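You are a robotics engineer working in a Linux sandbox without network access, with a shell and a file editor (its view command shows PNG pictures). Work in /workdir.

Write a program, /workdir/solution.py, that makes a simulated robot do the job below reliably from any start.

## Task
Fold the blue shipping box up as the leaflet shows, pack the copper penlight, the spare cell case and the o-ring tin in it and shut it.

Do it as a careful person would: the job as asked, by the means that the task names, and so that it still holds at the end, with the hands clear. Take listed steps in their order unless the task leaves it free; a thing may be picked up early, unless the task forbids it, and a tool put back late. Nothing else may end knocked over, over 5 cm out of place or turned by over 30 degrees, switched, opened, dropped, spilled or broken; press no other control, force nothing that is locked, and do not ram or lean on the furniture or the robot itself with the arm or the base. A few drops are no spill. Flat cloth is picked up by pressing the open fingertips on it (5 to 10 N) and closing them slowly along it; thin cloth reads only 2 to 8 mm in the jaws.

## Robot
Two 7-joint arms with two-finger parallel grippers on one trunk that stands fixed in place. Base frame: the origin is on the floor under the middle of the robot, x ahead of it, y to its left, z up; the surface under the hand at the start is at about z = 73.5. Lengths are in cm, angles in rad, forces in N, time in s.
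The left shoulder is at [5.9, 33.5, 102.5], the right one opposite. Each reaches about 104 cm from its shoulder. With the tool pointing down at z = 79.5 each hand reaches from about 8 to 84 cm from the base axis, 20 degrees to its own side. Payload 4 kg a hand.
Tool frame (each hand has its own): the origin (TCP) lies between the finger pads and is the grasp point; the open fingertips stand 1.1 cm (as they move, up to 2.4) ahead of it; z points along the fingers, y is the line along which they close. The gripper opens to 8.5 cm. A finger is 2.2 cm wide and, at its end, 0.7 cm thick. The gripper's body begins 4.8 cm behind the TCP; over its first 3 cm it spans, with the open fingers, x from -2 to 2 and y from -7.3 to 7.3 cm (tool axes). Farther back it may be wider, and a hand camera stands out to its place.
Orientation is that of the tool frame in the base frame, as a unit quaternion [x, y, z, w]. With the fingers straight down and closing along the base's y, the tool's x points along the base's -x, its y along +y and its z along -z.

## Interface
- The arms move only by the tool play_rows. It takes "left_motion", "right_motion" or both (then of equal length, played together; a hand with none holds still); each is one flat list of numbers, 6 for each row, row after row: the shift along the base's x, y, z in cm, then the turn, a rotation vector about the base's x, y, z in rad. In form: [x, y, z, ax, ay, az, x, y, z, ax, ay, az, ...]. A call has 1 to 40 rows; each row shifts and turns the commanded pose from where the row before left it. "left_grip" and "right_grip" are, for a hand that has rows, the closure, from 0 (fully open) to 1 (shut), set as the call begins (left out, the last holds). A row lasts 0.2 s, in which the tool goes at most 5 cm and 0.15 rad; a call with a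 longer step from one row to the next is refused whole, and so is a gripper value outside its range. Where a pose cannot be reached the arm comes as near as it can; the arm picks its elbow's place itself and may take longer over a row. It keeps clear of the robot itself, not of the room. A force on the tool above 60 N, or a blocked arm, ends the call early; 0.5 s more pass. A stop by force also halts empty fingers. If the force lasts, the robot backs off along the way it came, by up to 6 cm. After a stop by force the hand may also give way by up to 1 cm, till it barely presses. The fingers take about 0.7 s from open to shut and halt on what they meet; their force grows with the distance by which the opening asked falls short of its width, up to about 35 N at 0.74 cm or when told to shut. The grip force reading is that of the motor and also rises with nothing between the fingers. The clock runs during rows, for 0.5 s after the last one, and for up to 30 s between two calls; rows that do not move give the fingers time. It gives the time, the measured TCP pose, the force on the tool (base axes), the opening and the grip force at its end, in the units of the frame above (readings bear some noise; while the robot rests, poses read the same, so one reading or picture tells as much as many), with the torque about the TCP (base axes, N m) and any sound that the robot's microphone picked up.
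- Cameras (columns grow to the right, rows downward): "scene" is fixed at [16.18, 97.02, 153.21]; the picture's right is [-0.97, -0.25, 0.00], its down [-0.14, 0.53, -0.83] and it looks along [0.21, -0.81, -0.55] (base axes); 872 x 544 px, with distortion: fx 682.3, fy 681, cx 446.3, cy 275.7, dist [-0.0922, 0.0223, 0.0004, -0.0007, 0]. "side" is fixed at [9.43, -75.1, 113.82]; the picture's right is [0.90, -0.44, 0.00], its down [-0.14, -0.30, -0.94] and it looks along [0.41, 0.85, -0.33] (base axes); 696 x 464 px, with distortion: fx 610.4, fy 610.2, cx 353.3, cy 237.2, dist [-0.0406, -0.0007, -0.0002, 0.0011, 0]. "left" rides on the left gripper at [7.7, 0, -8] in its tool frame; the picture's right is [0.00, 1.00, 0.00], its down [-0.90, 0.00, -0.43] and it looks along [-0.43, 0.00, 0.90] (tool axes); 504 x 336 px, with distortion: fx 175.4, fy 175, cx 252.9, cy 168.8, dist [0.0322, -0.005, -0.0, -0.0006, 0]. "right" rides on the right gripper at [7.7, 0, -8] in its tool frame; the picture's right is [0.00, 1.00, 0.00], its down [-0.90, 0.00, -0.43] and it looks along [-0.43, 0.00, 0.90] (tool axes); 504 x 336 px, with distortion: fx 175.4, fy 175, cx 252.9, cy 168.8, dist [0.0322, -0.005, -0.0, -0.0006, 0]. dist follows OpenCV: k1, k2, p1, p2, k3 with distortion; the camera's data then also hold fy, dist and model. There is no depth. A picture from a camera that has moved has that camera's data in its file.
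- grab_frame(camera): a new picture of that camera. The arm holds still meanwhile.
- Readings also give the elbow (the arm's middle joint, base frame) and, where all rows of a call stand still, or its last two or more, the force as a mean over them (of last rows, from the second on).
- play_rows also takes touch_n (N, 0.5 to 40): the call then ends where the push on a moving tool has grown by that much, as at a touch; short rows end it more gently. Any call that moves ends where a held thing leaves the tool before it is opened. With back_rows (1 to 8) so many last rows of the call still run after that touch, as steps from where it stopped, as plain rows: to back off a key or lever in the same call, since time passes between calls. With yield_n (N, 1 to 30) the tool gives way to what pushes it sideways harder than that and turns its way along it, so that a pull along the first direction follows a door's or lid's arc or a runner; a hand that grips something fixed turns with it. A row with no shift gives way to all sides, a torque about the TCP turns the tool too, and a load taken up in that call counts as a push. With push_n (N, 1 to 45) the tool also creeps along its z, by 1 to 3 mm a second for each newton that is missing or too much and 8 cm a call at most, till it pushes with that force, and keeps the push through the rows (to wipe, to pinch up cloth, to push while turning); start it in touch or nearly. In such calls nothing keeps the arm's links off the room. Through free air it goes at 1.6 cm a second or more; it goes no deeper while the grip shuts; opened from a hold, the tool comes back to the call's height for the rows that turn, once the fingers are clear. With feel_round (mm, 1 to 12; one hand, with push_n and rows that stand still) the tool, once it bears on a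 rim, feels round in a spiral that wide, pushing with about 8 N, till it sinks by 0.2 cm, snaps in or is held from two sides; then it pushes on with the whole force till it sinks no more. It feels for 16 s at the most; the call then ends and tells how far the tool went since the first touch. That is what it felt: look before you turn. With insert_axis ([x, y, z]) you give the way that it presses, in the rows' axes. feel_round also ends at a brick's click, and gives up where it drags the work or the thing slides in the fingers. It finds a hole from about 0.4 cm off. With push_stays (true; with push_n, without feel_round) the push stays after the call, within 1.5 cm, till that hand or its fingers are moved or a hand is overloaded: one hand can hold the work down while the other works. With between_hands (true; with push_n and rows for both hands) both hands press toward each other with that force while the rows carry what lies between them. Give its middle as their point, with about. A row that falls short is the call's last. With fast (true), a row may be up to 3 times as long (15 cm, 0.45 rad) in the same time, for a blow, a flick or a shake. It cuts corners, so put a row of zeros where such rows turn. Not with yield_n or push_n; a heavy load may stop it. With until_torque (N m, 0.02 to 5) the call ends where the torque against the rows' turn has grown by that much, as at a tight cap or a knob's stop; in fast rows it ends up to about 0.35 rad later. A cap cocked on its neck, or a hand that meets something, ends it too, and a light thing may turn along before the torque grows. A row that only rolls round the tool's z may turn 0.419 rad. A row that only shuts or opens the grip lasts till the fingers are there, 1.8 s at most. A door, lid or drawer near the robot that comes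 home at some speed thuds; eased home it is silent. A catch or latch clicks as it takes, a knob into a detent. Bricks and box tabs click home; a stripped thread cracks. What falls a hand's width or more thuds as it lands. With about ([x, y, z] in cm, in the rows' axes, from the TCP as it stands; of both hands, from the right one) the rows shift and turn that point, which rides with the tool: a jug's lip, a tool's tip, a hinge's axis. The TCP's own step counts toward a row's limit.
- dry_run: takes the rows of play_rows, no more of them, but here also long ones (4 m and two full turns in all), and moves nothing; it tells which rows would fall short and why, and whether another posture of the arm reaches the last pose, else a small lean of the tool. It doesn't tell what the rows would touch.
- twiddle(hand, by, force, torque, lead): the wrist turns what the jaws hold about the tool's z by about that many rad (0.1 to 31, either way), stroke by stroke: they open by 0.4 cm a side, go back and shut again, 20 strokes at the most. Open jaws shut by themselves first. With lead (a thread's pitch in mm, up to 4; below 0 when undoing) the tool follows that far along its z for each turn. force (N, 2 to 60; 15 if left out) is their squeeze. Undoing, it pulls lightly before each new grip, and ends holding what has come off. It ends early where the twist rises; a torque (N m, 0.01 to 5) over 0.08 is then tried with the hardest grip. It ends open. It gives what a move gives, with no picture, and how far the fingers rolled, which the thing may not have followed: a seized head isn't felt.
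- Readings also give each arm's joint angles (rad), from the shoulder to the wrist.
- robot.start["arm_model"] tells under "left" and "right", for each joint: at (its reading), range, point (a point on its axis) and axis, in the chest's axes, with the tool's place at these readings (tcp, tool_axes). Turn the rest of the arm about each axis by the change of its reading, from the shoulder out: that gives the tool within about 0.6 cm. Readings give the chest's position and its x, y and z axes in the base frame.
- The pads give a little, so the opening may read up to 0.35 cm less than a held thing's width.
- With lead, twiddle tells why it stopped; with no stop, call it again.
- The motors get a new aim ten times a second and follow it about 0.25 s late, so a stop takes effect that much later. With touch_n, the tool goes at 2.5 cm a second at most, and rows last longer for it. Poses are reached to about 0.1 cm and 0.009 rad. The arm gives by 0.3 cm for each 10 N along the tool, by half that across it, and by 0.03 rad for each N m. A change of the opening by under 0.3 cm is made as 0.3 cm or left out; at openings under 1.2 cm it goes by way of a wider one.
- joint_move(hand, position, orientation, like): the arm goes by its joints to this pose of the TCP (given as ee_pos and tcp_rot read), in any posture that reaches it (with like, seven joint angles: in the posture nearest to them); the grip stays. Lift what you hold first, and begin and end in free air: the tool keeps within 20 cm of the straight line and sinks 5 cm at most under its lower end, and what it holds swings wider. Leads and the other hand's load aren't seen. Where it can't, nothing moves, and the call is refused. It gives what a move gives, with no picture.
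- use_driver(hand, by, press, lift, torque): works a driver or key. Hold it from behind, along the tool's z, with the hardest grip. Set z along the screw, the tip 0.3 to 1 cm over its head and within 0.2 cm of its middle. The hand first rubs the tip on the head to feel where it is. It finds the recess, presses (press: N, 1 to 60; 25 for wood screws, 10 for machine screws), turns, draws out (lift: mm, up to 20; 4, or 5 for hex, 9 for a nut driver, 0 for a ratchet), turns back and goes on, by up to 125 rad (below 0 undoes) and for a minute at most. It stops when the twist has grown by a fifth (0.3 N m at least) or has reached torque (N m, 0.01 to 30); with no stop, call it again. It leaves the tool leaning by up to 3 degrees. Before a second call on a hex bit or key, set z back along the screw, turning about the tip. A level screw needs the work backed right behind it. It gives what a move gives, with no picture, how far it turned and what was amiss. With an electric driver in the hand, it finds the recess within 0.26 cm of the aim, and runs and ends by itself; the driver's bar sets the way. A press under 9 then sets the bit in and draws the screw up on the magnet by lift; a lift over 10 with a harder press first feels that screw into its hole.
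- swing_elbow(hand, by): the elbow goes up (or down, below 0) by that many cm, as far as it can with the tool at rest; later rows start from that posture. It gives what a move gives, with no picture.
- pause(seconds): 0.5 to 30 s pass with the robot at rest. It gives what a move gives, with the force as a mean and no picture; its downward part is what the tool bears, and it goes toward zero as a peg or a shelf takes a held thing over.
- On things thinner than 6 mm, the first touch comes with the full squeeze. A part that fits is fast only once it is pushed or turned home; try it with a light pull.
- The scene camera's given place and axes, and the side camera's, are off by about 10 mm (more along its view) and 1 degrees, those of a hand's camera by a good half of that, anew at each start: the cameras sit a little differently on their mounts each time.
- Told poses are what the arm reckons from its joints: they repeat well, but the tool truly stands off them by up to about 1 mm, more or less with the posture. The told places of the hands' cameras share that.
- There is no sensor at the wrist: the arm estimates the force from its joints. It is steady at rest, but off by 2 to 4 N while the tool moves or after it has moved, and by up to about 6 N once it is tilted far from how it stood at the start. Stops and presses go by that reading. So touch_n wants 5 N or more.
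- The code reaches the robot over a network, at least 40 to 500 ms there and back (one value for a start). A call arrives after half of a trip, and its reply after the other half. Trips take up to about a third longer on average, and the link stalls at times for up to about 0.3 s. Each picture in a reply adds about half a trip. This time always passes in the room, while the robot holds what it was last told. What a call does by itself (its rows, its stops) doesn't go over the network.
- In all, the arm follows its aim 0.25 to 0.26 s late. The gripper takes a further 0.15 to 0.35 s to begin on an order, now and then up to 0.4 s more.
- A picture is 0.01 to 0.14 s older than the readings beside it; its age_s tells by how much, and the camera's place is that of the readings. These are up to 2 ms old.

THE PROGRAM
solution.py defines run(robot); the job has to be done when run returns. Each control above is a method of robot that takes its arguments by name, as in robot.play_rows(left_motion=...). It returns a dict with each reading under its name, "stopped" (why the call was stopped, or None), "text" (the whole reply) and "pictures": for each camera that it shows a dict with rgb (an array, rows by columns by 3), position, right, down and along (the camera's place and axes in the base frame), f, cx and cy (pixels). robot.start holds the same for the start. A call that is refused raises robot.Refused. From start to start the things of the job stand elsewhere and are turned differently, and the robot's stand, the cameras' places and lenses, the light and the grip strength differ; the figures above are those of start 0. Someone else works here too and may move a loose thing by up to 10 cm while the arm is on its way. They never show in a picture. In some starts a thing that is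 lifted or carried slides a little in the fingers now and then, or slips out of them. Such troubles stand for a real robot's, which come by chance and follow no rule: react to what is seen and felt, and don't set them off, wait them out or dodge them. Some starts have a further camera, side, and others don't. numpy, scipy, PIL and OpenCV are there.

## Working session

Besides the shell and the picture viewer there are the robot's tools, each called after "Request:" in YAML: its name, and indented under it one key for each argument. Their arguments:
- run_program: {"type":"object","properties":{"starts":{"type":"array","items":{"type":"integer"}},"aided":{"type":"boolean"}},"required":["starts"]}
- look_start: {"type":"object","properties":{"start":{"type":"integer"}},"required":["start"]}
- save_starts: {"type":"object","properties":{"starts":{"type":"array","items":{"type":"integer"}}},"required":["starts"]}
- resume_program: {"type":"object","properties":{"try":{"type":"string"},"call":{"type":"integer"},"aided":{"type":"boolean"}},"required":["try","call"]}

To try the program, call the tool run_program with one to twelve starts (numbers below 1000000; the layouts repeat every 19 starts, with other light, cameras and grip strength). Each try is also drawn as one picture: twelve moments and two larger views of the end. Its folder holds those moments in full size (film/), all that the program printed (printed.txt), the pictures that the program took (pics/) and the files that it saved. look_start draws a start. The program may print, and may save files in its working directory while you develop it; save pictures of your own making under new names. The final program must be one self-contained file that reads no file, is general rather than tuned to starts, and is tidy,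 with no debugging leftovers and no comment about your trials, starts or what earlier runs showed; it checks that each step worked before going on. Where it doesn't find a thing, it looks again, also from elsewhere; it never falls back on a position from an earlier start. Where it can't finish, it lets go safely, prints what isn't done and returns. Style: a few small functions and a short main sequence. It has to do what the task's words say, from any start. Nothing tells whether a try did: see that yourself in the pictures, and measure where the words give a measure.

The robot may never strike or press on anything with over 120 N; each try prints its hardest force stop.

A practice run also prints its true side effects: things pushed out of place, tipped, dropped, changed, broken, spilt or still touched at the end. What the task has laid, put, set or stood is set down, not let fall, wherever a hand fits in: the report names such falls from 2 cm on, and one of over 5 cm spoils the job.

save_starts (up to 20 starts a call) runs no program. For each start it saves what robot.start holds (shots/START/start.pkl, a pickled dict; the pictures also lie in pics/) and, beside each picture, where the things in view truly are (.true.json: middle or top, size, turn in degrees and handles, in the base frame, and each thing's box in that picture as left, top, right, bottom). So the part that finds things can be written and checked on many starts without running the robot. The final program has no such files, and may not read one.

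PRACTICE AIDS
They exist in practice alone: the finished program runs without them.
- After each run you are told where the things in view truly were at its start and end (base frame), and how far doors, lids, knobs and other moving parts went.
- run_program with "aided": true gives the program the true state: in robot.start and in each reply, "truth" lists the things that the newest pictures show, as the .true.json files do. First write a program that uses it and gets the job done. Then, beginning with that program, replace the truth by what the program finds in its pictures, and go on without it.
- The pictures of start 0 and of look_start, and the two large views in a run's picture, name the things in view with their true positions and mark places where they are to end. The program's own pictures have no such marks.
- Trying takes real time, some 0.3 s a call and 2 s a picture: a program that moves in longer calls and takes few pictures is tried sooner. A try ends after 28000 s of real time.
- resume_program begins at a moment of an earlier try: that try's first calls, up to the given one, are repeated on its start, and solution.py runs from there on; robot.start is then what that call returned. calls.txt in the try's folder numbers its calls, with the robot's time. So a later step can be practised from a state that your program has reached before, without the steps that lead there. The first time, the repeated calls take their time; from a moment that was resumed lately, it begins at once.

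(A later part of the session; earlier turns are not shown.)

```bash
cd /workdir && wc -l src/*.py && cat src/a_*.py src/b_*.py src/c_*.py
```

```text
  110 src/a_card.py
  113 src/b_view.py
  210 src/c_rig.py
  105 src/d_find.py
  605 src/e_steps.py
  109 src/z_dev.py
 1252 total
"""Fold a flat mailer box, pack three things in it and shut it.

Lengths are in cm and angles in degrees. The work frame lies on the table under the
middle of the box's floor: x points to the lid, y to the robot's side of the box, z up.
"""
import re
from collections import namedtuple
from contextlib import suppress
from functools import partial
from itertools import product

import cv2
import numpy as np
from scipy import ndimage
from scipy.optimize import fmin, least_squares
from scipy.spatial.transform import Rotation

TABLE = 73.5
CARD = 0.3
FINGER = 1.1
HAND = 33
REACH = 25.5, 70.5
GRIP_HEIGHT = 0.6
CARRY_HEIGHT = 6.8
SHIFT = 5
NEAR, FAR = 1, -1
LOCKED_WALL = {'front': 89.5, 'top': 89.5, 'inner': 89.5}


class Failed(Exception):
    """A step did not work."""


def cos(angle):
    return np.cos(np.radians(angle))


def sin(angle):
    return np.sin(np.radians(angle))


def wrap(angle, span=360):
    return (angle + span / 2) % span - span / 2


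def unit(vector):
    return vector / np.linalg.norm(vector)


def turn(vector):
    return Rotation.from_rotvec(vector, degrees=True).as_matrix()


def axes(heading, mirror=1):
    return turn([0, 0, heading]) * [1, mirror, 1]


# ---------------------------------------------------------------- the card

def panel(parent, hinge, outward, corners):
    """A panel's parent, its hinge and points round its rim on the flat blank."""
    ring = np.array(corners + corners[:1], float)
    rim = np.vstack([np.linspace(a, b, int(np.linalg.norm(b - a) / 0.5) + 1, endpoint=False)
                     for a, b in zip(ring, ring[1:])])
    points = np.vstack([np.c_[rim, np.full(len(rim), z)] for z in (0, CARD)])
    return parent, np.array([*hinge, CARD / 2]), np.array([outward[1], -outward[0], 0]), points


def make_panels():
    def both(*half):
        return [*half, *[(x, -y) for x, y in reversed(half)]]

    panels = {
        'floor': panel(None, (0, 0), (1, 0), both((-6.15, 9.15), (6.15, 9.15))),
        'front': panel('floor', (-6.15, 0), (-1, 0), both((-6.15, 9.2), (-10.95, 9.2))),
        'top': panel('front', (-10.95, 0), (-1, 0), both((-10.95, 8.85), (-11.61, 8.85))),
        'inner': panel('top', (-11.61, 0), (-1, 0), both((-11.61, 8.85), (-16.33, 8.65))),
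        'back': panel('floor', (6.15, 0), (1, 0), both((6.15, 9.2), (10.95, 9.2))),
        'lid': panel('back', (10.95, 0), (1, 0), both((10.95, 8.7), (22.27, 8.7))),
        'flap': panel('lid', (22.27, 0), (1, 0), both((22.27, 8.2), (26.27, 7.1)))}
    for s in (NEAR, FAR):
        def half(*corners):
            return [(x, s * y) for x, y in corners]

        panels['side', s] = panel('floor', (0, s * 9.15), (0, s), half((-5.83, 9.15), (-5.83, 14), (5.83, 14), (5.83, 9.15)))
        panels['tab', s] = panel('inner', (-16.33, 0), (-1, 0), half((-16.3, 3.3), (-16.6, 3.3), (-16.6, 6.8), (-16.3, 6.8)))
        panels['wing', s] = panel('lid', (0, s * 8.68), (0, s), half(
            (11.6, 8.68), (12.2, 10.1), (13.3, 11.3), (14.6, 12.15), (16.1, 12.7), (19.9, 12.7), (21.5, 8.68)))
        for e, end in ((-1, 11.7), (1, 11.25)):
            panels['ear', s, e] = panel(('side', s), (e * 5.83, 0), (e, 0), half(
                (e * 5.83, 9.4), (e * 5.83, 13.8), (e * (end - 2), 13.8), (e * end, 12.8), (e * end, 9.4)))
    return panels


PANELS = make_panels()


def standing(panels):
    return [points for points in panels if points[:, 2].max() > TABLE + 1]


def card_points(pose, angles, mirror=1):
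    """The rim points of each panel in the base frame; pose is x, y and heading."""
    frames, out = {None: (axes(pose[2], mirror), np.array([*pose[:2], TABLE]))}, []
    for name, (parent, hinge, axis, points) in PANELS.items():
        R, t = frames[parent]
        folded = R @ turn(axis * angles.get(name, 0))
        frames[name] = folded, t + (R - folded) @ hinge
        out.append(points @ folded.T + frames[name][1])
    return out


# ---------------------------------------------------------------- pictures

FINE = 3


class View:
    """A picture with its camera; mount is that camera's shared correction (shift, turn)."""

    def __init__(self, picture, mount, hands=()):
        self.data, self.mount = picture, mount
        self.axes = np.array([picture[key] for key in ('right', 'down', 'along')])
        rgb = picture['rgb'].astype(np.float32)
        grey = rgb[(np.ptp(rgb, axis=2) < 0.22 * rgb.max(2)) & (rgb.min(2) > 60) & (rgb.max(2) < 250)]
        cast = np.median(grey / grey[:, 1:2], axis=0) if len(grey) > 500 else 1
        self.rgb = rgb / cast
        self.blue, self.known, self.distance = self.segment()
        self.known &= self.draw((finger, 1) for finger in hands) == 0

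    def segment(self):
        """Where the card is, where no finger hides it, and the signed distance to its edge."""
        r, g, b = cv2.split(cv2.GaussianBlur(self.rgb, (0, 0), 0.8))
        core = cv2.erode(((b > 1.45 * r + 3) & (g > 1.15 * r)).astype(np.float32), np.ones((3, 3)))
        weight = cv2.GaussianBlur(core, (0, 0), 2)
        level = cv2.GaussianBlur(core * (b - r), (0, 0), 2) / (weight + 1e-6)
        share = np.where(weight > 0.01, (b - r) / (level + 1e-6), 0)
        fine = cv2.resize(np.maximum(share, core * 0.6), None, fx=FINE, fy=FINE) > 0.5
        inside, outside = (cv2.distanceTransform(m.astype(np.uint8), cv2.DIST_L2, 5) for m in (fine, ~fine))
        distance = cv2.GaussianBlur(np.where(fine, 0.5 - inside, outside - 0.5), (0, 0), 1.5) / FINE
        shade = np.median(g[core > 0]) if core.sum() > 2000 else 0.5 * np.median(g)
        dark = (g < 0.8 * shade) & (np.maximum(g, b) < 1.35 * r + 3) & (r < 1.7 * b + 3)
        dark = cv2.dilate(cv2.erode(dark.astype(np.uint8), np.ones((4, 4))), np.ones((11, 11)))
        return fine[1::FINE, 1::FINE], dark == 0, distance

    def project(self, points):
        q = ((points - self.data['position']) @ self.axes.T - self.mount[:3]) @ turn(self.mount[3:])
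        x, y = np.moveaxis(q[..., :2] / np.maximum(q[..., 2:], 0.2), -1, 0)
        k1, k2, p1, p2, k3 = self.data.get('dist', np.zeros(5))
        r = np.minimum(x * x + y * y, 3.2)
        gain = 1 + r * (k1 + r * (k2 + r * k3)) + np.clip(2 * (p1 * y + p2 * x), -0.01, 0.01)
        return np.stack([self.data['f'] * (x * gain + p2 * r) + self.data['cx'],
                         self.data.get('fy', self.data['f']) * (y * gain + p1 * r) + self.data['cy']], -1)

    def draw(self, layers, scale=1):
        """A mask painted with convex bodies, each with its value."""
        mask = np.zeros(np.multiply(self.blue.shape, scale), np.uint8)
        for points, value in layers:
            pixels = ((self.project(points) + 0.5) * scale - 0.5) * 8
            cv2.fillConvexPoly(mask, cv2.convexHull(pixels.round().astype(np.int32)), value, shift=3)
        return mask

    def slant(self, spot):
        """How far off a place on the table lies, in heights of the camera."""
        x, y, z = self.data['position']
        return np.hypot(x - spot[0], y - spot[1]) / (z - TABLE)

    def depth(self, points):
        return np.square(points - self.data['position']).sum(1).mean()

    def facing(self, points):
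        """Which of a panel's points belong to the face that is turned to the camera."""
        under, top = map(self.depth, np.split(points, 2))
        return np.repeat([under < top, under >= top], len(points) // 2)

    def faces(self, panels, scale=1):
        """Where the card should look blue: on its faces, but not on its cut edges."""
        panels = sorted(panels, key=self.depth, reverse=True)
        layers = [(points[self.facing(points)], 1) for points in panels]
        for points in standing(panels):
            layers += [(points, 0), (points[self.facing(points)], 1)]
        return self.draw(layers, scale)

    def outline(self, panels):
        """Which of the panels' points lie in sight on the outline of the blue."""
        pixels = self.project(np.vstack(panels))
        solid = cv2.morphologyEx(self.faces(panels, FINE), cv2.MORPH_OPEN, disc(5))
        solid = cv2.morphologyEx(solid, cv2.MORPH_CLOSE, disc(8))
        rim = sample(cv2.morphologyEx(solid, cv2.MORPH_GRADIENT, disc(2)), pixels, FINE) > 0.5
        return rim & np.concatenate(list(map(self.facing, panels))) & (sample(self.known[3:-3, 3:-3], pixels - 3) > 0.9)

    def misses(self, points):
        return sample(self.distance, self.project(points), FINE, 'nearest')

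    def match(self, panels):
        """How many more blue pixels than other pixels the panels' faces cover."""
        covered = self.blue[(self.faces(panels, FINE)[1::FINE, 1::FINE] > 0) & self.known]
        return 2 * np.count_nonzero(covered) - covered.size


def disc(radius):
    return cv2.getStructuringElement(cv2.MORPH_ELLIPSE, (2 * radius + 1,) * 2)


def sample(image, pixels, scale=1, mode='constant'):
    where = np.moveaxis((pixels[..., ::-1] + 0.5) * scale - 0.5, -1, 0)
    return ndimage.map_coordinates(image, where, float, order=1, mode=mode)


def fit_outline(views, shape, start, spread):
    """Fit shape(values) to the card's edge in the views; gives the values and the share of edge met."""
    values = start = np.array(start, float)
    for reach in (8, 3, 1, 0.7):
        chosen = [view.outline(shape(values)) for view in views]

        def misses(trial):
            points = np.vstack(shape(trial))
            return np.concatenate([view.misses(points[c]) for view, c in zip(views, chosen)])

        values = least_squares(lambda v: np.r_[reach * np.arctan(misses(v) / reach), (v - start) / spread], values,
                               x_scale=spread, ftol=1e-4, max_nfev=15).x
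    met = np.abs(misses(values)) < 1.5
    return values, met.sum() / max(met.size, 40)


# ---------------------------------------------------------------- the arms

def tip(width):
    """How far the fingertips stand ahead of the TCP."""
    return np.sqrt(5.75 ** 2 - (width / 2 - 0.57) ** 2) - 3.3


def P(x, y, z, camera, lean=(0, 0), edge=(0, 0)):
    """A fingertip pose: its place, the hand camera's bearing, the hand's lean along x and y,
    and which point of the fingertips, from their middle, is at that place."""
    return np.array([x, y, z, camera, *lean, *edge], float)


def at_height(pose, z):
    return np.r_[pose[:2], z, pose[3:]]


class Arm:
    def __init__(self, rig, name):
        self.rig, self.name = rig, name
        self.side = 1 if name == 'left' else -1
        self.shoulder = np.array([5.9, 33.5 * self.side, 102.5])
        self.width, self.order, self.mount = self.read('width'), {}, np.zeros(6)
        self.aim, self.at = self.measured(), None

    def read(self, key):
        return np.array(self.rig.reply[f'{self.name}_{key}'])

    def measured(self):
        return self.read('ee_pos'), Rotation.from_quat(self.read('tcp_rot'))

    def force(self):
        return self.read('wrist_force') @ self.rig.axes

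    def reaches(self, spots):
        """Whether the upright hand can work at places given in the base frame."""
        distance = np.linalg.norm(np.asarray(spots)[..., :2] - self.shoulder[:2], axis=-1)
        return (distance > REACH[0]) & (distance < REACH[1] - 2)

    def elbow_out(self):
        """How far the elbow stands outside the upright plane through shoulder and hand."""
        return (self.read('elbow') - self.shoulder) @ unit(np.cross([0, 0, self.side], self.aim[0] - self.shoulder))

    def middle(self):
        """The camera's bearing with the wrist in the middle of its range."""
        return wrap(self.rig.mirror * (-35 * self.side - self.rig.pose[2]) + 90) - 90

    def to_base(self, pose):
        """The TCP's place and rotation; the hand leans further where that keeps the wrist in reach."""
        point, frame = self.rig.to_base(pose[:3]), self.rig.axes @ turn([-pose[5], pose[4], 0])
        wrist = point + HAND * frame[:, 2] - self.shoulder
        missing = np.clip(np.linalg.norm(wrist), *REACH) * unit(wrist) - wrist
        frame = turn(np.degrees(np.cross(frame[:, 2], missing) / HAND)) @ frame
        x, z = frame @ [cos(pose[3]), sin(pose[3]), 0], -frame[:, 2]
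        return point + frame @ [-pose[6], -pose[7], tip(self.width)], Rotation.from_matrix(np.c_[x, np.cross(z, x), z])

    def to_work(self, place, rotation):
        up = rotation.apply([0, 0, -1]) @ self.rig.axes
        lean = up[:2] / (np.hypot(*up[:2]) + 1e-9) * np.degrees(np.arccos(min(up[2], 1)))
        x, y, _ = turn([lean[1], -lean[0], 0]) @ (rotation.apply([1, 0, 0]) @ self.rig.axes)
        point = self.rig.to_work(place + rotation.apply([0, 0, tip(self.width)]))
        return self.in_range(P(*point, np.degrees(np.arctan2(y, x)), lean))

    def in_range(self, pose):
        return np.r_[pose[:3], self.middle() + wrap(pose[3] - self.middle()), pose[4:]]

    def plan(self, path, step=3.4):
        """TCP poses, one to a row, along a path of fingertip poses."""
        poses = []
        for goal in map(self.in_range, path):
            for count in range(int(np.linalg.norm((goal - self.at)[:3]) / step) + 2, 300):
                leg = [self.to_base(pose) for pose in np.linspace(self.at, goal, count)]
                shifts, turns = np.linalg.norm(np.reshape(differences(leg), (-1, 2, 3)), axis=2).T
                if shifts.max() < 3.4 and turns.max() < 0.13:
                    break
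            poses += leg[1:]
            self.at = goal
        return poses

    def set_fingers(self, width, grip=None):
        """With the next move the fingers go to a width, or squeeze a thing of that width with grip 1."""
        self.width, self.order = width, {f'{self.name}_grip': grip or float(np.clip(1 - width / 8.5, 0, 1))}

    def move(self, *path, width=None, grip=None, **how):
        if width is not None:
            self.set_fingers(width, grip)
        self.rig.move({self: path or [self.at]}, **how)

    def approach(self, *path, **how):
        """Move through free air and note the arm's sag, which the next move takes out."""
        self.move(*path, wait=1, **how)
        self.aim = self.measured()

    def raised(self, height):
        return at_height(self.at, max(height, self.at[2]))

    def fingers(self):
        """Blocks round the two fingers."""
        (place, rotation), half = self.measured(), self.read('width') / 2
        return [place + rotation.apply([(x, side * (half + y), tip(2 * half) + z) for x in (-1.6, 1.6)
                                        for y in (-0.5, 1.6) for z in (0.4, -4)]) for side in (1, -1)]


def differences(poses):
    return [np.r_[q - p, (b * a.inv()).as_rotvec()] for (p, a), (q, b) in zip(poses, poses[1:])]


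class Rig:
    """The robot, the work frame and what is known of the card."""

    def __init__(self, robot):
        self.robot, self.reply, self.heard = robot, robot.start, ''
        self.arms = [Arm(self, 'left'), Arm(self, 'right')]
        self.angles, self.places, self.free, self.wary = {}, {}, None, False

    def set_frame(self, pose, mirror=None):
        self.pose, self.mirror = np.array(pose, float), mirror or self.mirror
        self.axes = axes(pose[2], self.mirror)
        self.back, self.front = self.arms[::self.mirror]
        for arm in self.arms:
            arm.at = arm.to_work(*arm.aim)

    def to_base(self, point):
        return point @ self.axes.T + [*self.pose[:2], TABLE]

    def to_work(self, point):
        return (point - np.array([*self.pose[:2], TABLE])) @ self.axes

    def above(self, spot, height, camera):
        """An upright pose over a place given in the base frame."""
        return P(*self.to_work(np.r_[spot[:2], 0])[:2], height, camera)

    def ahead(self):
        """The bearing that points away from the robot."""
        return -self.mirror * self.pose[2]

    def locked(self):
        return 'click' in self.heard

    def offset(self):
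        """The x of the card's middle, which shifts when the front wall is rolled in."""
        return 4.85 + SHIFT * self.locked()

    def middle(self):
        return self.to_base(np.array([self.offset(), 0, 0]))[:2]

    def other(self, arm):
        return self.arms[arm is self.arms[0]]

    def note(self, reply):
        self.reply = reply
        self.heard += str(reply.get('heard') or '')

    def play(self, plans, **options):
        """Send the arms through their TCP poses; raises Failed where an arm is held up."""
        row, count, moving = 0, max(map(len, plans.values())), list(plans)
        plans = {arm: plans.get(arm, [arm.aim]) for arm in self.arms}
        while row < count:
            motions = {}
            for arm, poses in plans.items():
                poses = [arm.aim] + (poses + poses[-1:] * count)[row:min(row + 40, count)]
                if arm in moving or poses[-1] is not arm.aim:
                    motions |= {f'{arm.name}_motion': np.ravel(differences(poses)).tolist(), **arm.order}
                    arm.order = {}
                arm.aim = poses[-1]
            self.note(self.robot.play_rows(**motions, **options))
            stopped = self.reply['stopped'] or next((key for key in self.reply if 'out of reach' in key), '')
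            row += 40
            if stopped:
                for arm in self.arms:
                    arm.aim = arm.measured()
                if 'left the tool' not in stopped:
                    self.set_frame(self.pose)
                    raise Failed(stopped)
                done = re.search(r'row (\d+)', stopped)
                row = min(row - 41 + int(done[1]) if done else row, count - 1)

    def move(self, paths, step=3.4, wait=0, **options):
        plans = {arm: arm.plan(path, step) for arm, path in paths.items()}
        self.play({arm: poses + poses[-1:] * wait for arm, poses in plans.items()}, **options)

    def card(self, pose=None, changes=()):
        return card_points(self.pose if pose is None else pose, {**self.angles, **dict(changes)}, self.mirror)

    def place_arm(self, arm, pose):
        """Go to a pose by the joints, into a posture with the elbow out and the wrist free."""
        arm.at = arm.in_range(pose)
        place, rotation = arm.to_base(arm.at)
        roll = np.radians(arm.middle() - arm.at[3]) * arm.side * self.mirror
        with suppress(self.robot.Refused):
            self.note(self.robot.joint_move(hand=arm.name, position=place.tolist(), orientation=rotation.as_quat().tolist(),
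                                            like=[-0.2, 0.5, -0.8, 1.45, 0.35, 1.35, float(roll)]))
        for each in self.arms:
            each.aim = each.measured()
        self.set_frame(self.pose)

    def hover(self, goals, height):
        """Bring free hands to a height over their goals. Wrists roll by the joints, as rows would swing the elbows."""
        for arm, goal in goals.items():
            if abs(arm.in_range(goal)[3] - arm.at[3]) > 35 or not 2 < arm.elbow_out() < 22:
                if arm.at[2] < 19:
                    arm.move(arm.raised(20))
                self.place_arm(arm, P(*arm.at[:3], goal[3]))
        self.move({arm: [arm.raised(height), at_height(goal, height)] for arm, goal in goals.items()})

    def look(self, *arms):
        return [View(self.robot.grab_frame(camera=arm.name)['pictures'][arm.name], arm.mount, arm.fingers())
                for arm in arms or self.arms]
```

```bash
cd /workdir && cat src/d_*.py
```

```text
# ---------------------------------------------------------------- finding things

CELL = 0.25
GRID = np.stack(np.meshgrid(np.arange(5, 90, CELL), np.arange(-60, 60, CELL), indexing='ij'), -1)

Thing = namedtuple('Thing', 'name length width hues saturation patch slot')
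THINGS = (Thing('copper penlight', 9.4, 2.3, (5, 27), 0.5, (9.4, 2.0, 1.0), (3.25, 2.0)),
          Thing('spare cell case', 7.2, 4.0, (105, 170), 0.28, (7.4, 4.3, 1.4), (-1.1, 3.4)),
          Thing('o-ring tin', 4.9, 4.9, (42, 66), 0.35, (3.7, 3.7, 1.8), (-0.2, -4.9)))


def from_above(view, image, height=0):
    """An image of the view as it lies on the grid, on a level plane at some height."""
    pixels = view.project(np.dstack([GRID, np.full(GRID.shape[:2], TABLE + height)]))
    return cv2.remap(image.astype(np.float32), pixels.astype(np.float32), None, cv2.INTER_LINEAR)


def vote(views, test, height=0):
    """For each grid cell, the share of the views of it in which it passes a test."""
    total = sum(from_above(view, np.dstack([test(view) & view.known, view.known]), height) for view in views)
    return total[..., 0] / np.maximum(total[..., 1], 1)


def footprint(bodies):
    mask = np.zeros(GRID.shape[:2], np.uint8)
    for points in bodies:
        cells = ((points[:, :2] - GRID[0, 0]) / CELL)[:, ::-1].round().astype(np.int32)
        cv2.fillConvexPoly(mask, cv2.convexHull(cells), 1)
    return mask > 0


def clearance(free):
    return cv2.distanceTransform(free.astype(np.uint8), cv2.DIST_L2, 5) * CELL


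def bridged(mask, radius):
    """The mask with its narrow gaps filled."""
    return clearance(clearance(~mask) < radius) >= radius


def contours(mask):
    return cv2.findContours(mask.astype(np.uint8), cv2.RETR_EXTERNAL, cv2.CHAIN_APPROX_NONE)[0]


def thing_points(thing, place):
    """The corners of a thing's outline, or points round it where it is round."""
    ring = np.arange(0, 360, 45)
    corners = np.c_[cos(ring), sin(ring)].round(6 if thing.length == thing.width else 0) * [thing.length / 2, thing.width / 2]
    return corners @ axes(place[2])[:2, :2].T + place[:2]


def plain(view):
    """Pixels of the bare grey table."""
    rgb = cv2.GaussianBlur(view.rgb, (0, 0), 1.2) + 5
    slope = np.hypot(*np.gradient(np.log(rgb.mean(2))))
    return (np.ptp(rgb, axis=2) < 0.14 * rgb.max(2)) & (slope < 0.025)


def coloured(hues, least, view):
    """Pixels of a colour, with labels and glints amid them filled in."""
    hue, saturation, value = cv2.split(cv2.cvtColor(cv2.GaussianBlur(view.rgb, (0, 0), 0.7), cv2.COLOR_RGB2HSV))
    mask = (hue > hues[0]) & (hue < hues[1]) & (saturation > least) & (value > 30)
    mask = cv2.morphologyEx((mask & view.known).astype(np.uint8), cv2.MORPH_CLOSE, np.ones((5, 5)))
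    for contour in contours(mask):
        if cv2.contourArea(contour) < 20000:
            cv2.fillConvexPoly(mask, cv2.convexHull(contour), 1)
    return mask > 0


def find_thing(views, thing, tolerance=0.25):
    """The thing's x, y and bearing from the patch of its colour that is nearest to it in size."""
    warm = vote(views, lambda view: view.rgb[..., 0] > 1.2 * view.rgb[..., 2])
    vivid, pale = (vote(views, partial(coloured, thing.hues, share * thing.saturation), thing.patch[2]) > 0.45
                   for share in (1, 0.6))
    found = []
    for contour in contours(vivid) + contours(pale) + contours(bridged(vivid, 2.6)):
        points = GRID[contour[:, 0, 1], contour[:, 0, 0]].astype(np.float32)
        centre, size, bearing = cv2.minAreaRect(points)
        misfit = np.abs(np.sort(size)[::-1] + CELL - thing.patch[:2]).sum() / sum(thing.patch[:2])
        if misfit < tolerance:
            ring = np.abs(clearance(~footprint([points])) - 2) < 0.7
            found.append((misfit + warm[ring].mean() / 2, *centre, bearing + 90 * (size[0] < size[1])))
    return np.array(min(found)[1:]) if found and min(found)[0] < 0.35 else None


def search_blank(views):
    """The flat blank's rough pose, wherever it lies on the table."""
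    seen = vote(views, lambda view: view.blue) - vote(views, lambda view: ~view.blue)
    centre, found = np.array(GRID.shape[:2]) // 2, []
    for heading in range(0, 360, 4):
        card = footprint(card_points([*GRID[tuple(centre)], heading], {}))
        pattern = 2.0 * card - (clearance(~card) < 1.5)
        score = cv2.filter2D(seen[::2, ::2], -1, pattern[::2, ::2], borderType=cv2.BORDER_CONSTANT)
        found.append((score.max(), *GRID[::2, ::2].reshape(-1, 2)[score.argmax()], heading))
    return np.array(max(found)[1:])


def free_table(views, bodies):
    """The stretch of bare table on which the bodies lie, with their own places counted as bare."""
    share = np.maximum(vote(views, plain), clearance(~footprint(bodies)) < 2)
    taken = ndimage.binary_propagation(ndimage.binary_opening(share < 0.4), mask=share < 0.9)
    labels = ndimage.label(~bridged(taken, 4))[0]
    return labels == np.median(labels[footprint(bodies[:1])])
```

```bash
cd /workdir && cat src/e_*.py
```

```text
# ---------------------------------------------------------------- looking

def survey(rig):
    """Find the blank, true up both hand cameras on its outline, and map the things and the free table."""
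    def shape(values):
        rig.arms[0].mount[:], rig.arms[1].mount[:] = values[3:9], values[9:]
        return card_points(values[:3], {})

    for across in (-3, 15, -20):
        rig.set_frame((46, across, 90), 1)
        for arm in rig.arms:
            rig.place_arm(arm, P(arm.side * 17, 6, 29, 90))
        views = rig.look()
        for x, y, z, roll in ((17, 0, 19, 90), (14, -8, 29, 180)):
            rig.hover({arm: P(arm.side * x, y, z, 90 + arm.side * roll) for arm in rig.arms}, z)
            views += rig.look()
        values, met = fit_outline(views, shape, np.r_[search_blank(views), [0] * 12], [10, 10, 30] + [1] * 12)
        if met > 0.8:
            break
        shape(np.zeros(15))
    else:
        raise Failed('the flat box was not found')
    card = shape(values)
    rig.set_frame(values[:3], 1 if sin(values[2]) > 0 else -1)
    for thing in THINGS:
        seek(rig, thing, views)
    rig.free = free_table(views, card + [thing_points(*item) for item in rig.places.items()])


def observe(rig, *arms):
    """Take pictures and follow any thing that has been moved."""
    views = rig.look(*arms)
    for thing, before in rig.places.items():
        place = find_thing(views, thing, tolerance=0.14)
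        doubt = 2 * min(view.slant(before) for view in views) ** 2
        if place is not None and doubt < np.hypot(*(place - before)[:2]) < 13:
            rig.places[thing] = place
    return views


def stand_back(rig):
    """Lift both hands to where their cameras overlook the card."""
    rig.move({arm: [arm.raised(20), rig.above(rig.middle() + [0, 15 * arm.side], 20, arm.at[3])] for arm in rig.arms})


def locate(rig, views, folds):
    """Fit the card's pose and the angles of some folds; tells whether its outline was met."""
    rigid = LOCKED_WALL if rig.locked() else {}
    rig.angles.update(rigid)
    names = [name for name in rig.angles if name not in rigid]
    start = [*rig.pose, *map(rig.angles.get, names)]
    values, met = fit_outline(views, lambda v: rig.card(v[:3], zip(names, v[3:])), start, [3, 3, 9] + [5] * len(names))
    if met > 0.7:
        rig.set_frame(values[:3])
        rig.angles.update((name, angle) for name, angle in zip(names, values[3:]) if name in folds)
    return met > 0.7


def inspect(rig, expected):
    """Stand back and measure the card, trying all angles for the folds that were expected to change."""
    def match(**trial):
        card = rig.card(**trial)
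        return sum(view.match(card) for view in views)

    def merit(angles):
        return match(changes=zip(expected, angles)) - np.abs(np.subtract(angles, [*expected.values()])).sum() / 3

    for again in range(3):
        stand_back(rig)
        if again or 'lid' in rig.angles | expected:
            rig.hover({arm: P(*arm.at[:3], rig.ahead()) for arm in rig.arms}, 26 + 2 * again)
        views = observe(rig)
        rig.angles.update(zip(expected, max(product(*(range(0, top + 21, 6) for top in expected.values())), key=merit)))
        if locate(rig, views, expected):
            return
        rig.angles.update(expected)
        rig.set_frame(fmin(lambda pose: -match(pose=pose), rig.pose, xtol=0.2, ftol=50, disp=False,
                           initial_simplex=rig.pose + np.eye(4, 3) * [5, 5, 15]))
    raise Failed('the box does not look as it should')


def make_room(rig, arm, spot):
    """Send the other hand well to its own side of a place where this one is to work."""
    idle = rig.other(arm)
    if (idle.aim[0][1] - spot[1]) * idle.side < 25:
        idle.move(idle.raised(20), rig.above((44, spot[1] + 28 * idle.side), 22, idle.at[3]))


def overlook(rig, spot):
    """Bring a hand's camera high over a place on the table and look."""
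    arm = rig.arms[int(spot[1] < 0)]
    make_room(rig, arm, spot)
    arm.set_fingers(6.5)
    rig.hover({arm: rig.above((spot[0] - 3, spot[1]), 25, rig.ahead())}, 25)
    return rig.look(arm)


def seek(rig, thing, views):
    """Find a thing in the views, or else look for it where it last was and all over the table."""
    place = find_thing(views, thing)
    for spot in (rig.places.get(thing, rig.middle()), *product((44, 32, 56), (18, -18))):
        if place is None:
            place = find_thing(overlook(rig, spot), thing)
    if place is None:
        raise Failed(f'the {thing.name} was not found')
    rig.places[thing] = place


def check_place(rig, arm):
    """See from above that the card is still where it was."""
    view, card = observe(rig, arm)[0], rig.card()
    points = np.vstack(card)[view.outline(card)]
    off = np.abs(view.misses(points)) * np.linalg.norm(points - view.data['position'], axis=1) / view.data['f'] > 0.7
    if off.sum() > 0.4 * off.size + 10:
        raise Failed('the box has moved')


# ---------------------------------------------------------------- handling the things

def others(rig, thing):
    return [thing_points(other, place) for other, place in rig.places.items() if other is not thing]


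def grasp_pose(rig, arm, thing, bay=None):
    """A grip across the thing's middle, with fingers and camera away from what stands near.
    In a bay, the thing may be turned any way that fits it."""
    def crowding(free, probes, need):
        points = np.array([tcp + rotation.apply(probes) for tcp, rotation in map(arm.to_base, poses)])
        room = sample(clearance(free) - clearance(~free), (points[..., 1::-1] - GRID[0, 0, ::-1]) / CELL)
        return np.maximum(need - room, 0).sum(1)

    place = rig.places[thing]
    along = rig.mirror * (place[2] - rig.pose[2])
    bearings = along + np.arange(0, 360, 180 if bay is None and thing.length > thing.width else 15)
    poses = [rig.above(place, GRIP_HEIGHT, bearing) for bearing in bearings]
    twist = np.abs(wrap(bearings - arm.middle()))
    cost = twist / 60 + 100 * (twist > 150)
    cost += crowding(rig.free & ~footprint(others(rig, thing) + standing(rig.card())),
                     [(0, 4, 0), (0, -4, 0), (0, 6.5, 0), (0, -6.5, 0), (9, 0, 0)], 2)
    if bay is not None:
        cost += 4 * crowding(bay, [(*corner, 0) for corner in thing_points(thing, np.zeros(3))], 0.5)
    return poses[cost.argmin()]


def holds(arm, thing):
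    return abs(arm.read('width') - thing.width) < 0.8


def let_go(arm, width):
    arm.move(width=width, wait=4)
    arm.move(arm.raised(12))


def lower(arm, height):
    """Go down to a height, or till the fingers or what they hold rest on something; gives the way left."""
    with suppress(Failed):
        arm.move(at_height(arm.at, height + 0.7), step=0.5, touch_n=9)
        arm.move(at_height(arm.at, height), step=0.3)
    return arm.at[2] - height


def pick_up(rig, thing):
    """Come over a thing till it is seen under the hand, and take it; gives the arm."""
    for _ in range(6):
        place, boxed = rig.places[thing], in_tray(rig, thing, margin=1.5)
        arm = max(rig.arms, key=lambda arm: (arm.reaches(place), arm.side * (place[1] - rig.middle()[1])))
        make_room(rig, arm, place)
        pose, opening = grasp_pose(rig, arm, thing), thing.width + (0.9 if boxed else 2.2)
        rig.hover({arm: pose}, 20)
        arm.approach(at_height(pose, 9), width=opening)
        seek(rig, thing, observe(rig, arm))
        pose = grasp_pose(rig, arm, thing)
        if np.hypot(*(pose - arm.at)[:2]) > 2 or arm.at[2] > 10:
            continue
        pose[3] = arm.at[3] + (wrap(pose[3] - arm.at[3], 180) if thing.length > thing.width else 0)
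        arm.move(at_height(pose, 5.5))
        if lower(arm, GRIP_HEIGHT + CARD * boxed) < 0.6 + 2 * boxed:
            arm.move(width=thing.width, grip=1, wait=4)
            arm.move(arm.raised(arm.at[2] + 1.5))
            if holds(arm, thing):
                return arm
        let_go(arm, opening)
    raise Failed(f'the {thing.name} could not be picked up')


def carry(rig, arm, thing, path, boxed=False):
    """Take the held thing along a path and set it down at its end; if that is barred, it is put back."""
    def check_grip():
        if not holds(arm, thing):
            raise Failed(f'the {thing.name} slipped out')

    done = [arm.raised(path[0][2])]
    try:
        for pose in path:
            arm.approach(done[-1], pose)
            done.append(pose)
            check_grip()
        if boxed:
            check_place(rig, arm)
        gap = lower(arm, GRIP_HEIGHT + CARD * boxed - 0.15)
        check_grip()
        if gap > 1.6:
            raise Failed(f'the place for the {thing.name} is not free')
    except Failed:
        if holds(arm, thing):
            arm.move(*reversed(done))
            lower(arm, GRIP_HEIGHT - 0.15)
        raise
    finally:
        let_go(arm, thing.width + 0.9)
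        rig.places[thing][:2] = arm.aim[0][:2]
        seek(rig, thing, rig.look(arm))


# ---------------------------------------------------------------- arranging the table

def sideways_path(rig):
    """The card's poses on its way to lie across the robot's front, amid the free table."""
    sweepable = rig.free | (np.cumsum(rig.free, axis=0) == 0) & rig.free.any(0)
    score = (10 * np.minimum(clearance(sweepable), 24) + 5 * np.minimum(clearance(rig.free), 16.5)
             + ndimage.distance_transform_edt(sweepable, (1.5 * CELL, CELL)) - 0.3 * np.abs(GRID[..., 0] - 44))
    start = np.r_[rig.middle(), rig.pose[2]]
    centred = np.r_[GRID.reshape(-1, 2)[np.where(rig.free, score, 0).argmax()], start[2]]
    turned = centred + [0, 0, wrap(90 * rig.mirror - start[2])]
    path = np.vstack([np.linspace(a, b, int(np.linalg.norm((b - a) / [1.2, 1.2, 4.5])) + 2)[1:]
                      for a, b in ((start, centred), (centred, turned))])
    return path - rig.offset() * np.c_[cos(path[:, 2]), sin(path[:, 2]), 0 * path[:, 2]]


def work_area(rig):
    """Where the card will sweep and where the fingers work round it."""
    def lane(pose, xs, ys):
        return np.array([(x, y) for x in xs for y in ys]) @ axes(pose[2], rig.mirror)[:2, :2].T + pose[:2]

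    path = sideways_path(rig)
    swept = footprint([points for pose in [rig.pose, *path] for points in rig.card(pose)])
    middle = rig.offset()
    lanes = [lane(path[-1], (middle + 5, middle + 10), (-17, 17)), lane(path[-1], (middle, middle + 21), (-4, 4))]
    if not rig.locked():
        lanes += [lane(rig.pose, (-4, 4), (-18, 0)), lane(path[-1], (-13, 13), (-18, 18)), lane(path[-1], (-21, 0), (-6, 6))]
    return (clearance(~swept) < 1.2) | footprint(lanes)


def in_the_way(rig):
    area = clearance(work_area(rig)) > 0.8
    return [thing for thing in THINGS if (footprint([thing_points(thing, rig.places[thing])]) & area).any()
            and not in_tray(rig, thing, margin=1.5)]


def put_aside(rig, thing):
    """Set a thing down on the nearest roomy place outside the work area."""
    bay = rig.free & ~work_area(rig) & (clearance(~footprint(others(rig, thing))) > 2)
    arm = pick_up(rig, thing)
    score = np.minimum(clearance(bay), thing.length / 2 + 2.5) - 0.03 * np.linalg.norm(GRID - rig.places[thing][:2], axis=2)
    spot = GRID.reshape(-1, 2)[(score + 9 * arm.reaches(GRID)).argmax()]
    make_room(rig, arm, spot)
    rig.places[thing][:2] = spot
    carry(rig, arm, thing, [at_height(grasp_pose(rig, arm, thing, bay), GRIP_HEIGHT + 3)])


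def side_arm(rig, s):
    """The arm that works on a side wall."""
    return rig.front if (cos(rig.pose[2]) > -0.15) == (s == FAR) else rig.back


def slide_card(rig, path):
    """Take the card by its standing side and slide it through a row of poses."""
    def grip(z):
        return P(0, -9.3, z, 0 if arm is rig.front else 180)

    arm = side_arm(rig, FAR)
    make_room(rig, arm, path[-1])
    rig.hover({arm: grip(7)}, 10)
    arm.approach(grip(7), width=4.5)
    check_place(rig, arm)
    arm.move(grip(2.2))
    arm.move(width=CARD, grip=1, wait=4)
    plan = []
    for pose in path:
        rig.set_frame(pose)
        plan.append(arm.to_base(grip(2.35)))
    try:
        rig.play({arm: plan})
    finally:
        rig.set_frame(rig.pose)
        let_go(arm, 4.5)


def arrange(rig):
    """Keep the work area clear, and the card, once it has a side to be taken by, in the middle of it."""
    for _ in range(9):
        things, path = in_the_way(rig), sideways_path(rig)
        if things:
            put_aside(rig, things[0])
        elif len(path) > 5 and rig.angles.get(('side', FAR), 0) > 60:
            slide_card(rig, path)
            inspect(rig, {})
        else:
            return
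    raise Failed('there is no room to work')


# ---------------------------------------------------------------- folding

def pressing(x, y, camera, lean, top=CARD):
    """The shut fingers on the card, leaning away from the other hand."""
    return P(x, y, top, camera, lean, (FINGER * cos(camera), FINGER * sin(camera)))


def sunk(rig, arm, pose, depth):
    """The aim that presses straight down at a pose, given that a pressing arm shoves away from its shoulder."""
    return pose + depth * P(*0.3 * unit((rig.to_work(arm.shoulder) - pose[:3])[:2]), -1, 0)


def begin(rig, arm, start, press, depth=1.7):
    """See from above that the card is still in place; then one hand goes to its start and the other holds the card."""
    holder = rig.other(arm)
    for each in rig.arms:
        each.set_fingers(0)
    rig.hover({arm: start, holder: press}, 12)
    check_place(rig, arm)
    # One slanted view can mislead, so it never stops the work twice running.
    rig.wary = bool(in_the_way(rig)) and not rig.wary
    if rig.wary:
        raise Failed('something lies in the way')
    rig.move({arm: [start], holder: [at_height(press, press[2] + 1.2)]}, wait=1)
    for each in rig.arms:
        each.aim = each.measured()
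    brace = P(*0.3 * unit(start[:2] - press[:2]), 0, 0)
    holder.move(press, sunk(rig, holder, press, depth) + brace, step=0.7)
    if holder.force()[2] < 10:
        raise Failed('the holding hand found nothing to press on')


class Hinge:
    """Poses of a shut hand whose fingers' narrow side faces a crease from outside."""

    def __init__(self, x, y, bearing):
        self.point, self.bearing = np.array([x, y]), bearing
        self.outward = np.array([cos(bearing), sin(bearing)])

    def at(self, out, z, lean=0):
        return P(*self.point + out * self.outward, z, self.bearing, lean * self.outward, -FINGER * self.outward)

    def arc(self, angle, radius, lean=0):
        return self.at(radius * cos(angle), radius * sin(angle), lean)

    def against(self, angle, radius, lean=0):
        """Touching the outer face of the panel as it stands at an angle."""
        return self.at(radius * cos(angle) + CARD / 2 * sin(angle), 0.2 + radius * sin(angle) - CARD / 2 * cos(angle), lean)


def lift_edge(arm, hinge, length):
    """Press on a flat panel's edge, so that friction takes it up along its arc."""
    arm.move(hinge.at(length + 0.8, -0.15), hinge.at(length - 0.9, -0.15), step=0.5)
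    arm.move(*[hinge.arc(angle, length - np.interp(angle, (0, 15, 40, 60), (0.95, 1.1, 1.1, 0.8)))
               for angle in (0, 2, 5, 9, 15, 22, 30, 40, 50, 60)])


def crease(rig, arm, press, hinge, length, over, seconds=3, lean=0):
    """Lift a panel and bend it well past its angle, since it springs back."""
    def pose(angle):
        return hinge.against(angle, length - 1.2, np.interp(angle, (60, 120), (0, lean)))

    begin(rig, arm, hinge.at(length + 0.9, 0.6), press)
    lift_edge(arm, hinge, length)
    arm.move(*map(pose, np.linspace(75, over, 7)), wait=5 * seconds)
    arm.move(*map(pose, np.linspace(over - 20, 60, 5)), hinge.at(length - 1, length))


def fold_side(rig, s):
    arm = side_arm(rig, s)
    holder = rig.other(arm)
    camera = holder.middle() + np.clip(wrap(-90 * s - holder.middle()), -145, 145)
    crease(rig, arm, pressing(0, -3 * s, camera, (0, -20 * s)), Hinge(0, 9.15 * s, 90 * s), 4.85, 150, 12)


def fold_ear(rig, s, e):
    """Sweep the ear round with the fingertip low and level, which keeps its side wall upright."""
    def pose(angle):
        behind, radius = np.array([e * sin(angle), s * cos(angle)]), np.interp(angle, (-30, 0, 60), (5.6, 4.6, 4.2))
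        return P(e * (5.83 + radius * cos(angle)), s * (9.4 - radius * sin(angle)), 1.1, 90 * s,
                 6 * behind, -np.clip(behind * [0.8, 2 * FINGER], -FINGER, FINGER))

    arm = rig.back if e > 0 else rig.front
    begin(rig, arm, pose(-30), pressing(-9 * e, 0, 90 + 90 * e, (-15 * e, 0)), 1.1)
    arm.move(*map(pose, np.linspace(0, 155, 8)), step=1.2, wait=8)
    arm.move(pose(130), pose(100), pose(60), step=1.5)


def crease_inner_wall(rig):
    crease(rig, rig.front, pressing(-7.7, 0, 0, (28, 0)), Hinge(-10.95, 0, 180), 5.35, 132, 5, lean=20)


ROLL = ((-7.2, 3.9, 3, 42), (-6.9, 3.9, 4.4, 42), (-6.7, 2.4, 4.4, 42), (-6.5, 1.5, 3.9, 42),
        (-6.5, 1.4, 3.1, 38), (-6.5, 1.8, 2.3, 26), (-6.45, 2, 1.6, 12))


def raise_front_wall(rig):
    """Stand the front wall up in the half open fingers and roll the inner wall over the ears."""
    arm, hinge = rig.front, Hinge(-6.15, 0, 180)

    def fork(x, z, width, lean=-42):
        return P(x, -2.5, z, -90, (lean, -10), (-width / 2, 0))

    begin(rig, arm, hinge.at(9, 0.6), pressing(4.3, 1, 90, (15, 15)))
    arm.move(hinge.at(5.9, 0.2), step=1)
    lift_edge(arm, hinge, 5.0)
    arm.move(hinge.against(75, 3.6), hinge.against(85, 3.6), hinge.against(60, 3.8), hinge.at(6, 4), hinge.at(9, 10))
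    arm.approach(fork(-14, 10, 1.5), fork(-14, 3, 1.5), fork(-12, 2, 1.5), width=1.5)
    arm.move(*[fork(-6.15 - 5 * cos(angle) - np.interp(angle, (36, 80), (1, 0)), 5 * sin(angle) - 0.95, 1.5)
               for angle in (36, 50, 60, 70, 78)], step=0.8)
    try:
        for x, z, width, lean in ROLL:
            arm.move(fork(x, z, width, -lean), width=width, step=0.3, wait=1)
            if arm.read('width') > 4.75:
                raise Failed('the inner wall is caught by its edge')
        lock_tabs(rig)
    finally:
        let_go(arm, 8)
    seat_tabs(rig)


def lock_tabs(rig):
    """Pinch the tabs over their slots, press on the wall's top and ease the pinch, till they click."""
    def pinch(x):
        return P(x, -2.5, 1.5, -90, (0, -10))

    top = P(-5.6, 4, 5.2, 90, (0, 12), (0, FINGER))
    rig.front.move(pinch(-5.8), width=0.8, step=0.5, wait=4)
    rig.back.approach(rig.back.raised(9), at_height(top, 9), at_height(top, 6.5))
    for depth in (2, 2.3, 2.5, 2.7):
        if not rig.locked():
            rig.back.move(top, sunk(rig, rig.back, top, depth), step=0.3, wait=3)
            rig.front.move(width=1.25, wait=7)
            rig.back.approach(at_height(top, 6.5))
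            rig.front.move(width=0.8, wait=7)
    rig.back.move(P(0, 7, 11, 90), P(18, 4, 12, 90))
    if not rig.locked():
        raise Failed('the tabs did not click')
    rig.angles.update({('side', NEAR): 91, ('side', FAR): 91})
    rig.front.move(pinch(-5.8 - SHIFT), step=1.2)
    rig.set_frame([*rig.to_base(np.array([-SHIFT, 0, 0]))[:2], rig.pose[2]])


def seat_tabs(rig):
    """Bear on the double wall for a while, so that its tabs sink right home."""
    arm, top = rig.front, P(-5.8, 0, 5.2, 180)
    arm.set_fingers(0)
    rig.hover({arm: top}, 12)
    arm.approach(at_height(top, 6.4))
    arm.move(top, sunk(rig, arm, top, 1.7), step=0.7)
    arm.move(wait=35, push_n=44)
    arm.approach(arm.raised(12))


def fold_wing(rig, s):
    crease(rig, rig.back, pressing(14, -2 * s, 180, (-20, 0)), Hinge(17.8, 8.68 * s, 90 * s), 4.1, 165)


def fold_flap(rig):
    crease(rig, rig.back, pressing(14, 0, 180, (-20, 0)), Hinge(22.27, 0, 0), 4.05, 142)


def steady(rig, start):
    """Hold the tray by the top of its front wall."""
    begin(rig, rig.back, start, Hinge(-5.6, 0, 180).at(0, 5.2, 25), 1)


def on_lid(wall, angle, radius, lean):
    """Touching the lid's outer face at a distance from its crease, with back wall and lid folded by their angles."""
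    slope = wall + angle
    x = 4.8 * cos(wall) + radius * cos(slope) + CARD / 2 * sin(slope)
    z = 4.8 * sin(wall) + radius * sin(slope) + CARD / 2 * (1 - cos(slope))
    return Hinge(6.15, 0, 0).at(x, z, lean)


def raise_back_wall(rig):
    """Lift the lid by its end, reach under it and push beside its crease till the back wall is upright."""
    arm, lid = rig.back, Hinge(10.95, 0, 0)
    steady(rig, lid.at(13.7, 0.6))
    arm.move(lid.at(12.35, -0.1), lid.at(10.45, -0.1), step=0.5)
    arm.move(*[lid.arc(angle, 10.4) for angle in (5, 12, 20, 30, 40)], lid.arc(50, 10.6), lid.arc(60, 10.7), step=1.2)
    arm.move(lid.arc(50, 11.5), lid.arc(30, 13), lid.arc(15, 11, 45), step=2)
    arm.move(*[lid.arc(angle, 8.8, 45) for angle in (18, 30, 45, 55, 66)], lid.arc(62, 2.7, 45), step=1.2)
    rise = [on_lid(wall, 34, 2, lean) for wall, lean in ((20, 45), (38, 45), (56, 45), (74, 38), (93, 30))]
    arm.move(*rise, step=0.8, wait=15)
    arm.move(*rise[:0:-1], lid.at(9, 6, 45), lid.at(9.3, 10), step=1.5)


# ---------------------------------------------------------------- packing and shutting

def way_round(rig, arm):
    """Waypoints that lead the hand, as it stands, past the open lid."""
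    (x, y), camera = arm.at[:2], arm.at[3]
    for side in (np.sign(y), -np.sign(y)):
        lane = side * max(16, 10.5 - 10 * side * sin(camera))
        path = [P(along, lane, CARRY_HEIGHT, camera) for along in (22, 12, 2) if along < x - 3]
        if x < 22 or all(arm.reaches(rig.to_base(pose[:3])) for pose in path):
            break
    return path


def in_tray(rig, thing, margin=0):
    """Whether a thing lies in the tray, clear of where the lid's wings and flap go."""
    points = thing_points(thing, rig.places[thing])
    x, y, _ = rig.to_work(np.c_[points, 0 * points[:, 0]]).T
    return rig.locked() and max(-4.6 - x.min(), x.max() - 6.8, np.abs(y).max() - 8.4) < margin


def packed(rig, thing):
    return in_tray(rig, thing) and np.hypot(*rig.above(rig.places[thing], 0, 0)[:2] - thing.slot) < 2.3


def pack(rig, thing):
    arm = pick_up(rig, thing)
    make_room(rig, arm, rig.pose)
    carry(rig, arm, thing, [*way_round(rig, arm), P(*thing.slot, CARRY_HEIGHT, -90)], boxed=True)


def shut(rig):
    """Swing the lid over, tuck its flap in behind the front wall and press it home."""
    def lid(wall, angle):
        return on_lid(wall, angle, 9.8, np.interp(wall + angle, (60, 110), (35, 20)))

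    def flap(x, z):
        return Hinge(0, 0, 180).at(-x, z, 30)

    steady(rig, Hinge(0, 0, 0).at(21, 11, 35))
    rest = np.array([rig.angles['back'], rig.angles['lid']])
    sprung = rest[1] > 45
    if sprung:
        # The wings of a lid that has sprung open would catch on the ears, unless the back wall goes up first.
        rig.back.move(*[on_lid(wall, rest[1], 0.6, 40) for wall in np.linspace(rest[0] - 20, 88, 5)], step=1.2)
        rest[0] = 86
    else:
        rig.back.move(lid(*rest - [15, 7]))
    stages = np.maximum(rest, [(45, 25), (60, 35), (80, 40), (86, 50), (86, 60), (86, 68)])
    rig.back.move(*[lid(*stage) for stage in stages], step=1.2)
    rig.front.move(flap(-5.8, 5.7), flap(-7.7, 5.9), flap(-7.6, 7.8), flap(-6, 7), flap(-4.35, 6.3), step=0.7)
    rig.back.move(lid(87, 73), step=0.6)
    rig.front.move(flap(-4.8, 6.1), step=0.6)
    rig.back.move(lid(88, 80), step=0.6)
    rig.front.move(flap(-9, 6.2), step=1)
    rig.back.move(lid(90, 85), lid(90, 90), lid(90, 94), step=0.5, wait=300 if sprung else 100)
    rig.back.move(rig.back.raised(6.5), step=0.12)


def is_shut(rig):
    return rig.angles['back'] > 80 and rig.angles['back'] + rig.angles['lid'] > 169


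# ---------------------------------------------------------------- the job

def attempt(rig, what, step, good, expected):
    """Do a step and look at the outcome, up to four times."""
    for _ in range(4):
        try:
            step()
        except Failed as trouble:
            print(f'{what}: {trouble}')
        inspect(rig, expected)
        if good():
            return
    raise Failed(f'could not {what}')


def fold(rig, what, step, expected, least=None):
    """Make a fold; it has worked when the first expected angle stays above the least, or else when tabs have clicked."""
    def work():
        arrange(rig)
        step(rig)

    attempt(rig, what, work, lambda: rig.angles[next(iter(expected))] > least if least else rig.locked(), expected)


def fold_up(rig):
    for s in (FAR, NEAR):
        fold(rig, 'fold a side up', partial(fold_side, s=s), {('side', s): 85}, 76)
    for e in (-1, 1):
        for s in (NEAR, FAR):
            fold(rig, 'fold an ear in', partial(fold_ear, s=s, e=e), {('ear', s, e): 90}, 65)
    fold(rig, 'crease the inner wall', crease_inner_wall, {'inner': 72}, 50)
    fold(rig, 'lock the front wall', raise_front_wall, {'front': 90})
    for s in (NEAR, FAR):
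        fold(rig, 'fold a lid wing', partial(fold_wing, s=s), {('wing', s): 92}, 86)
    fold(rig, 'fold the lid flap', fold_flap, {'flap': 76}, 62)
    fold(rig, 'raise the back wall', raise_back_wall, {'back': 44, 'lid': 24}, 30)


def run(robot):
    rig = Rig(robot)
    try:
        survey(rig)
        fold_up(rig)
        for thing in THINGS * 2:
            if not packed(rig, thing):
                attempt(rig, f'pack the {thing.name}', partial(pack, rig, thing), partial(packed, rig, thing), {})
        attempt(rig, 'shut the lid', partial(shut, rig), partial(is_shut, rig), {'back': 88, 'lid': 92})
    except (Failed, robot.Refused) as trouble:
        print(f'The box is not packed and shut: {trouble}')
        with suppress(Failed, robot.Refused):
            rig.move({arm: [arm.raised(20)] for arm in rig.arms})
```

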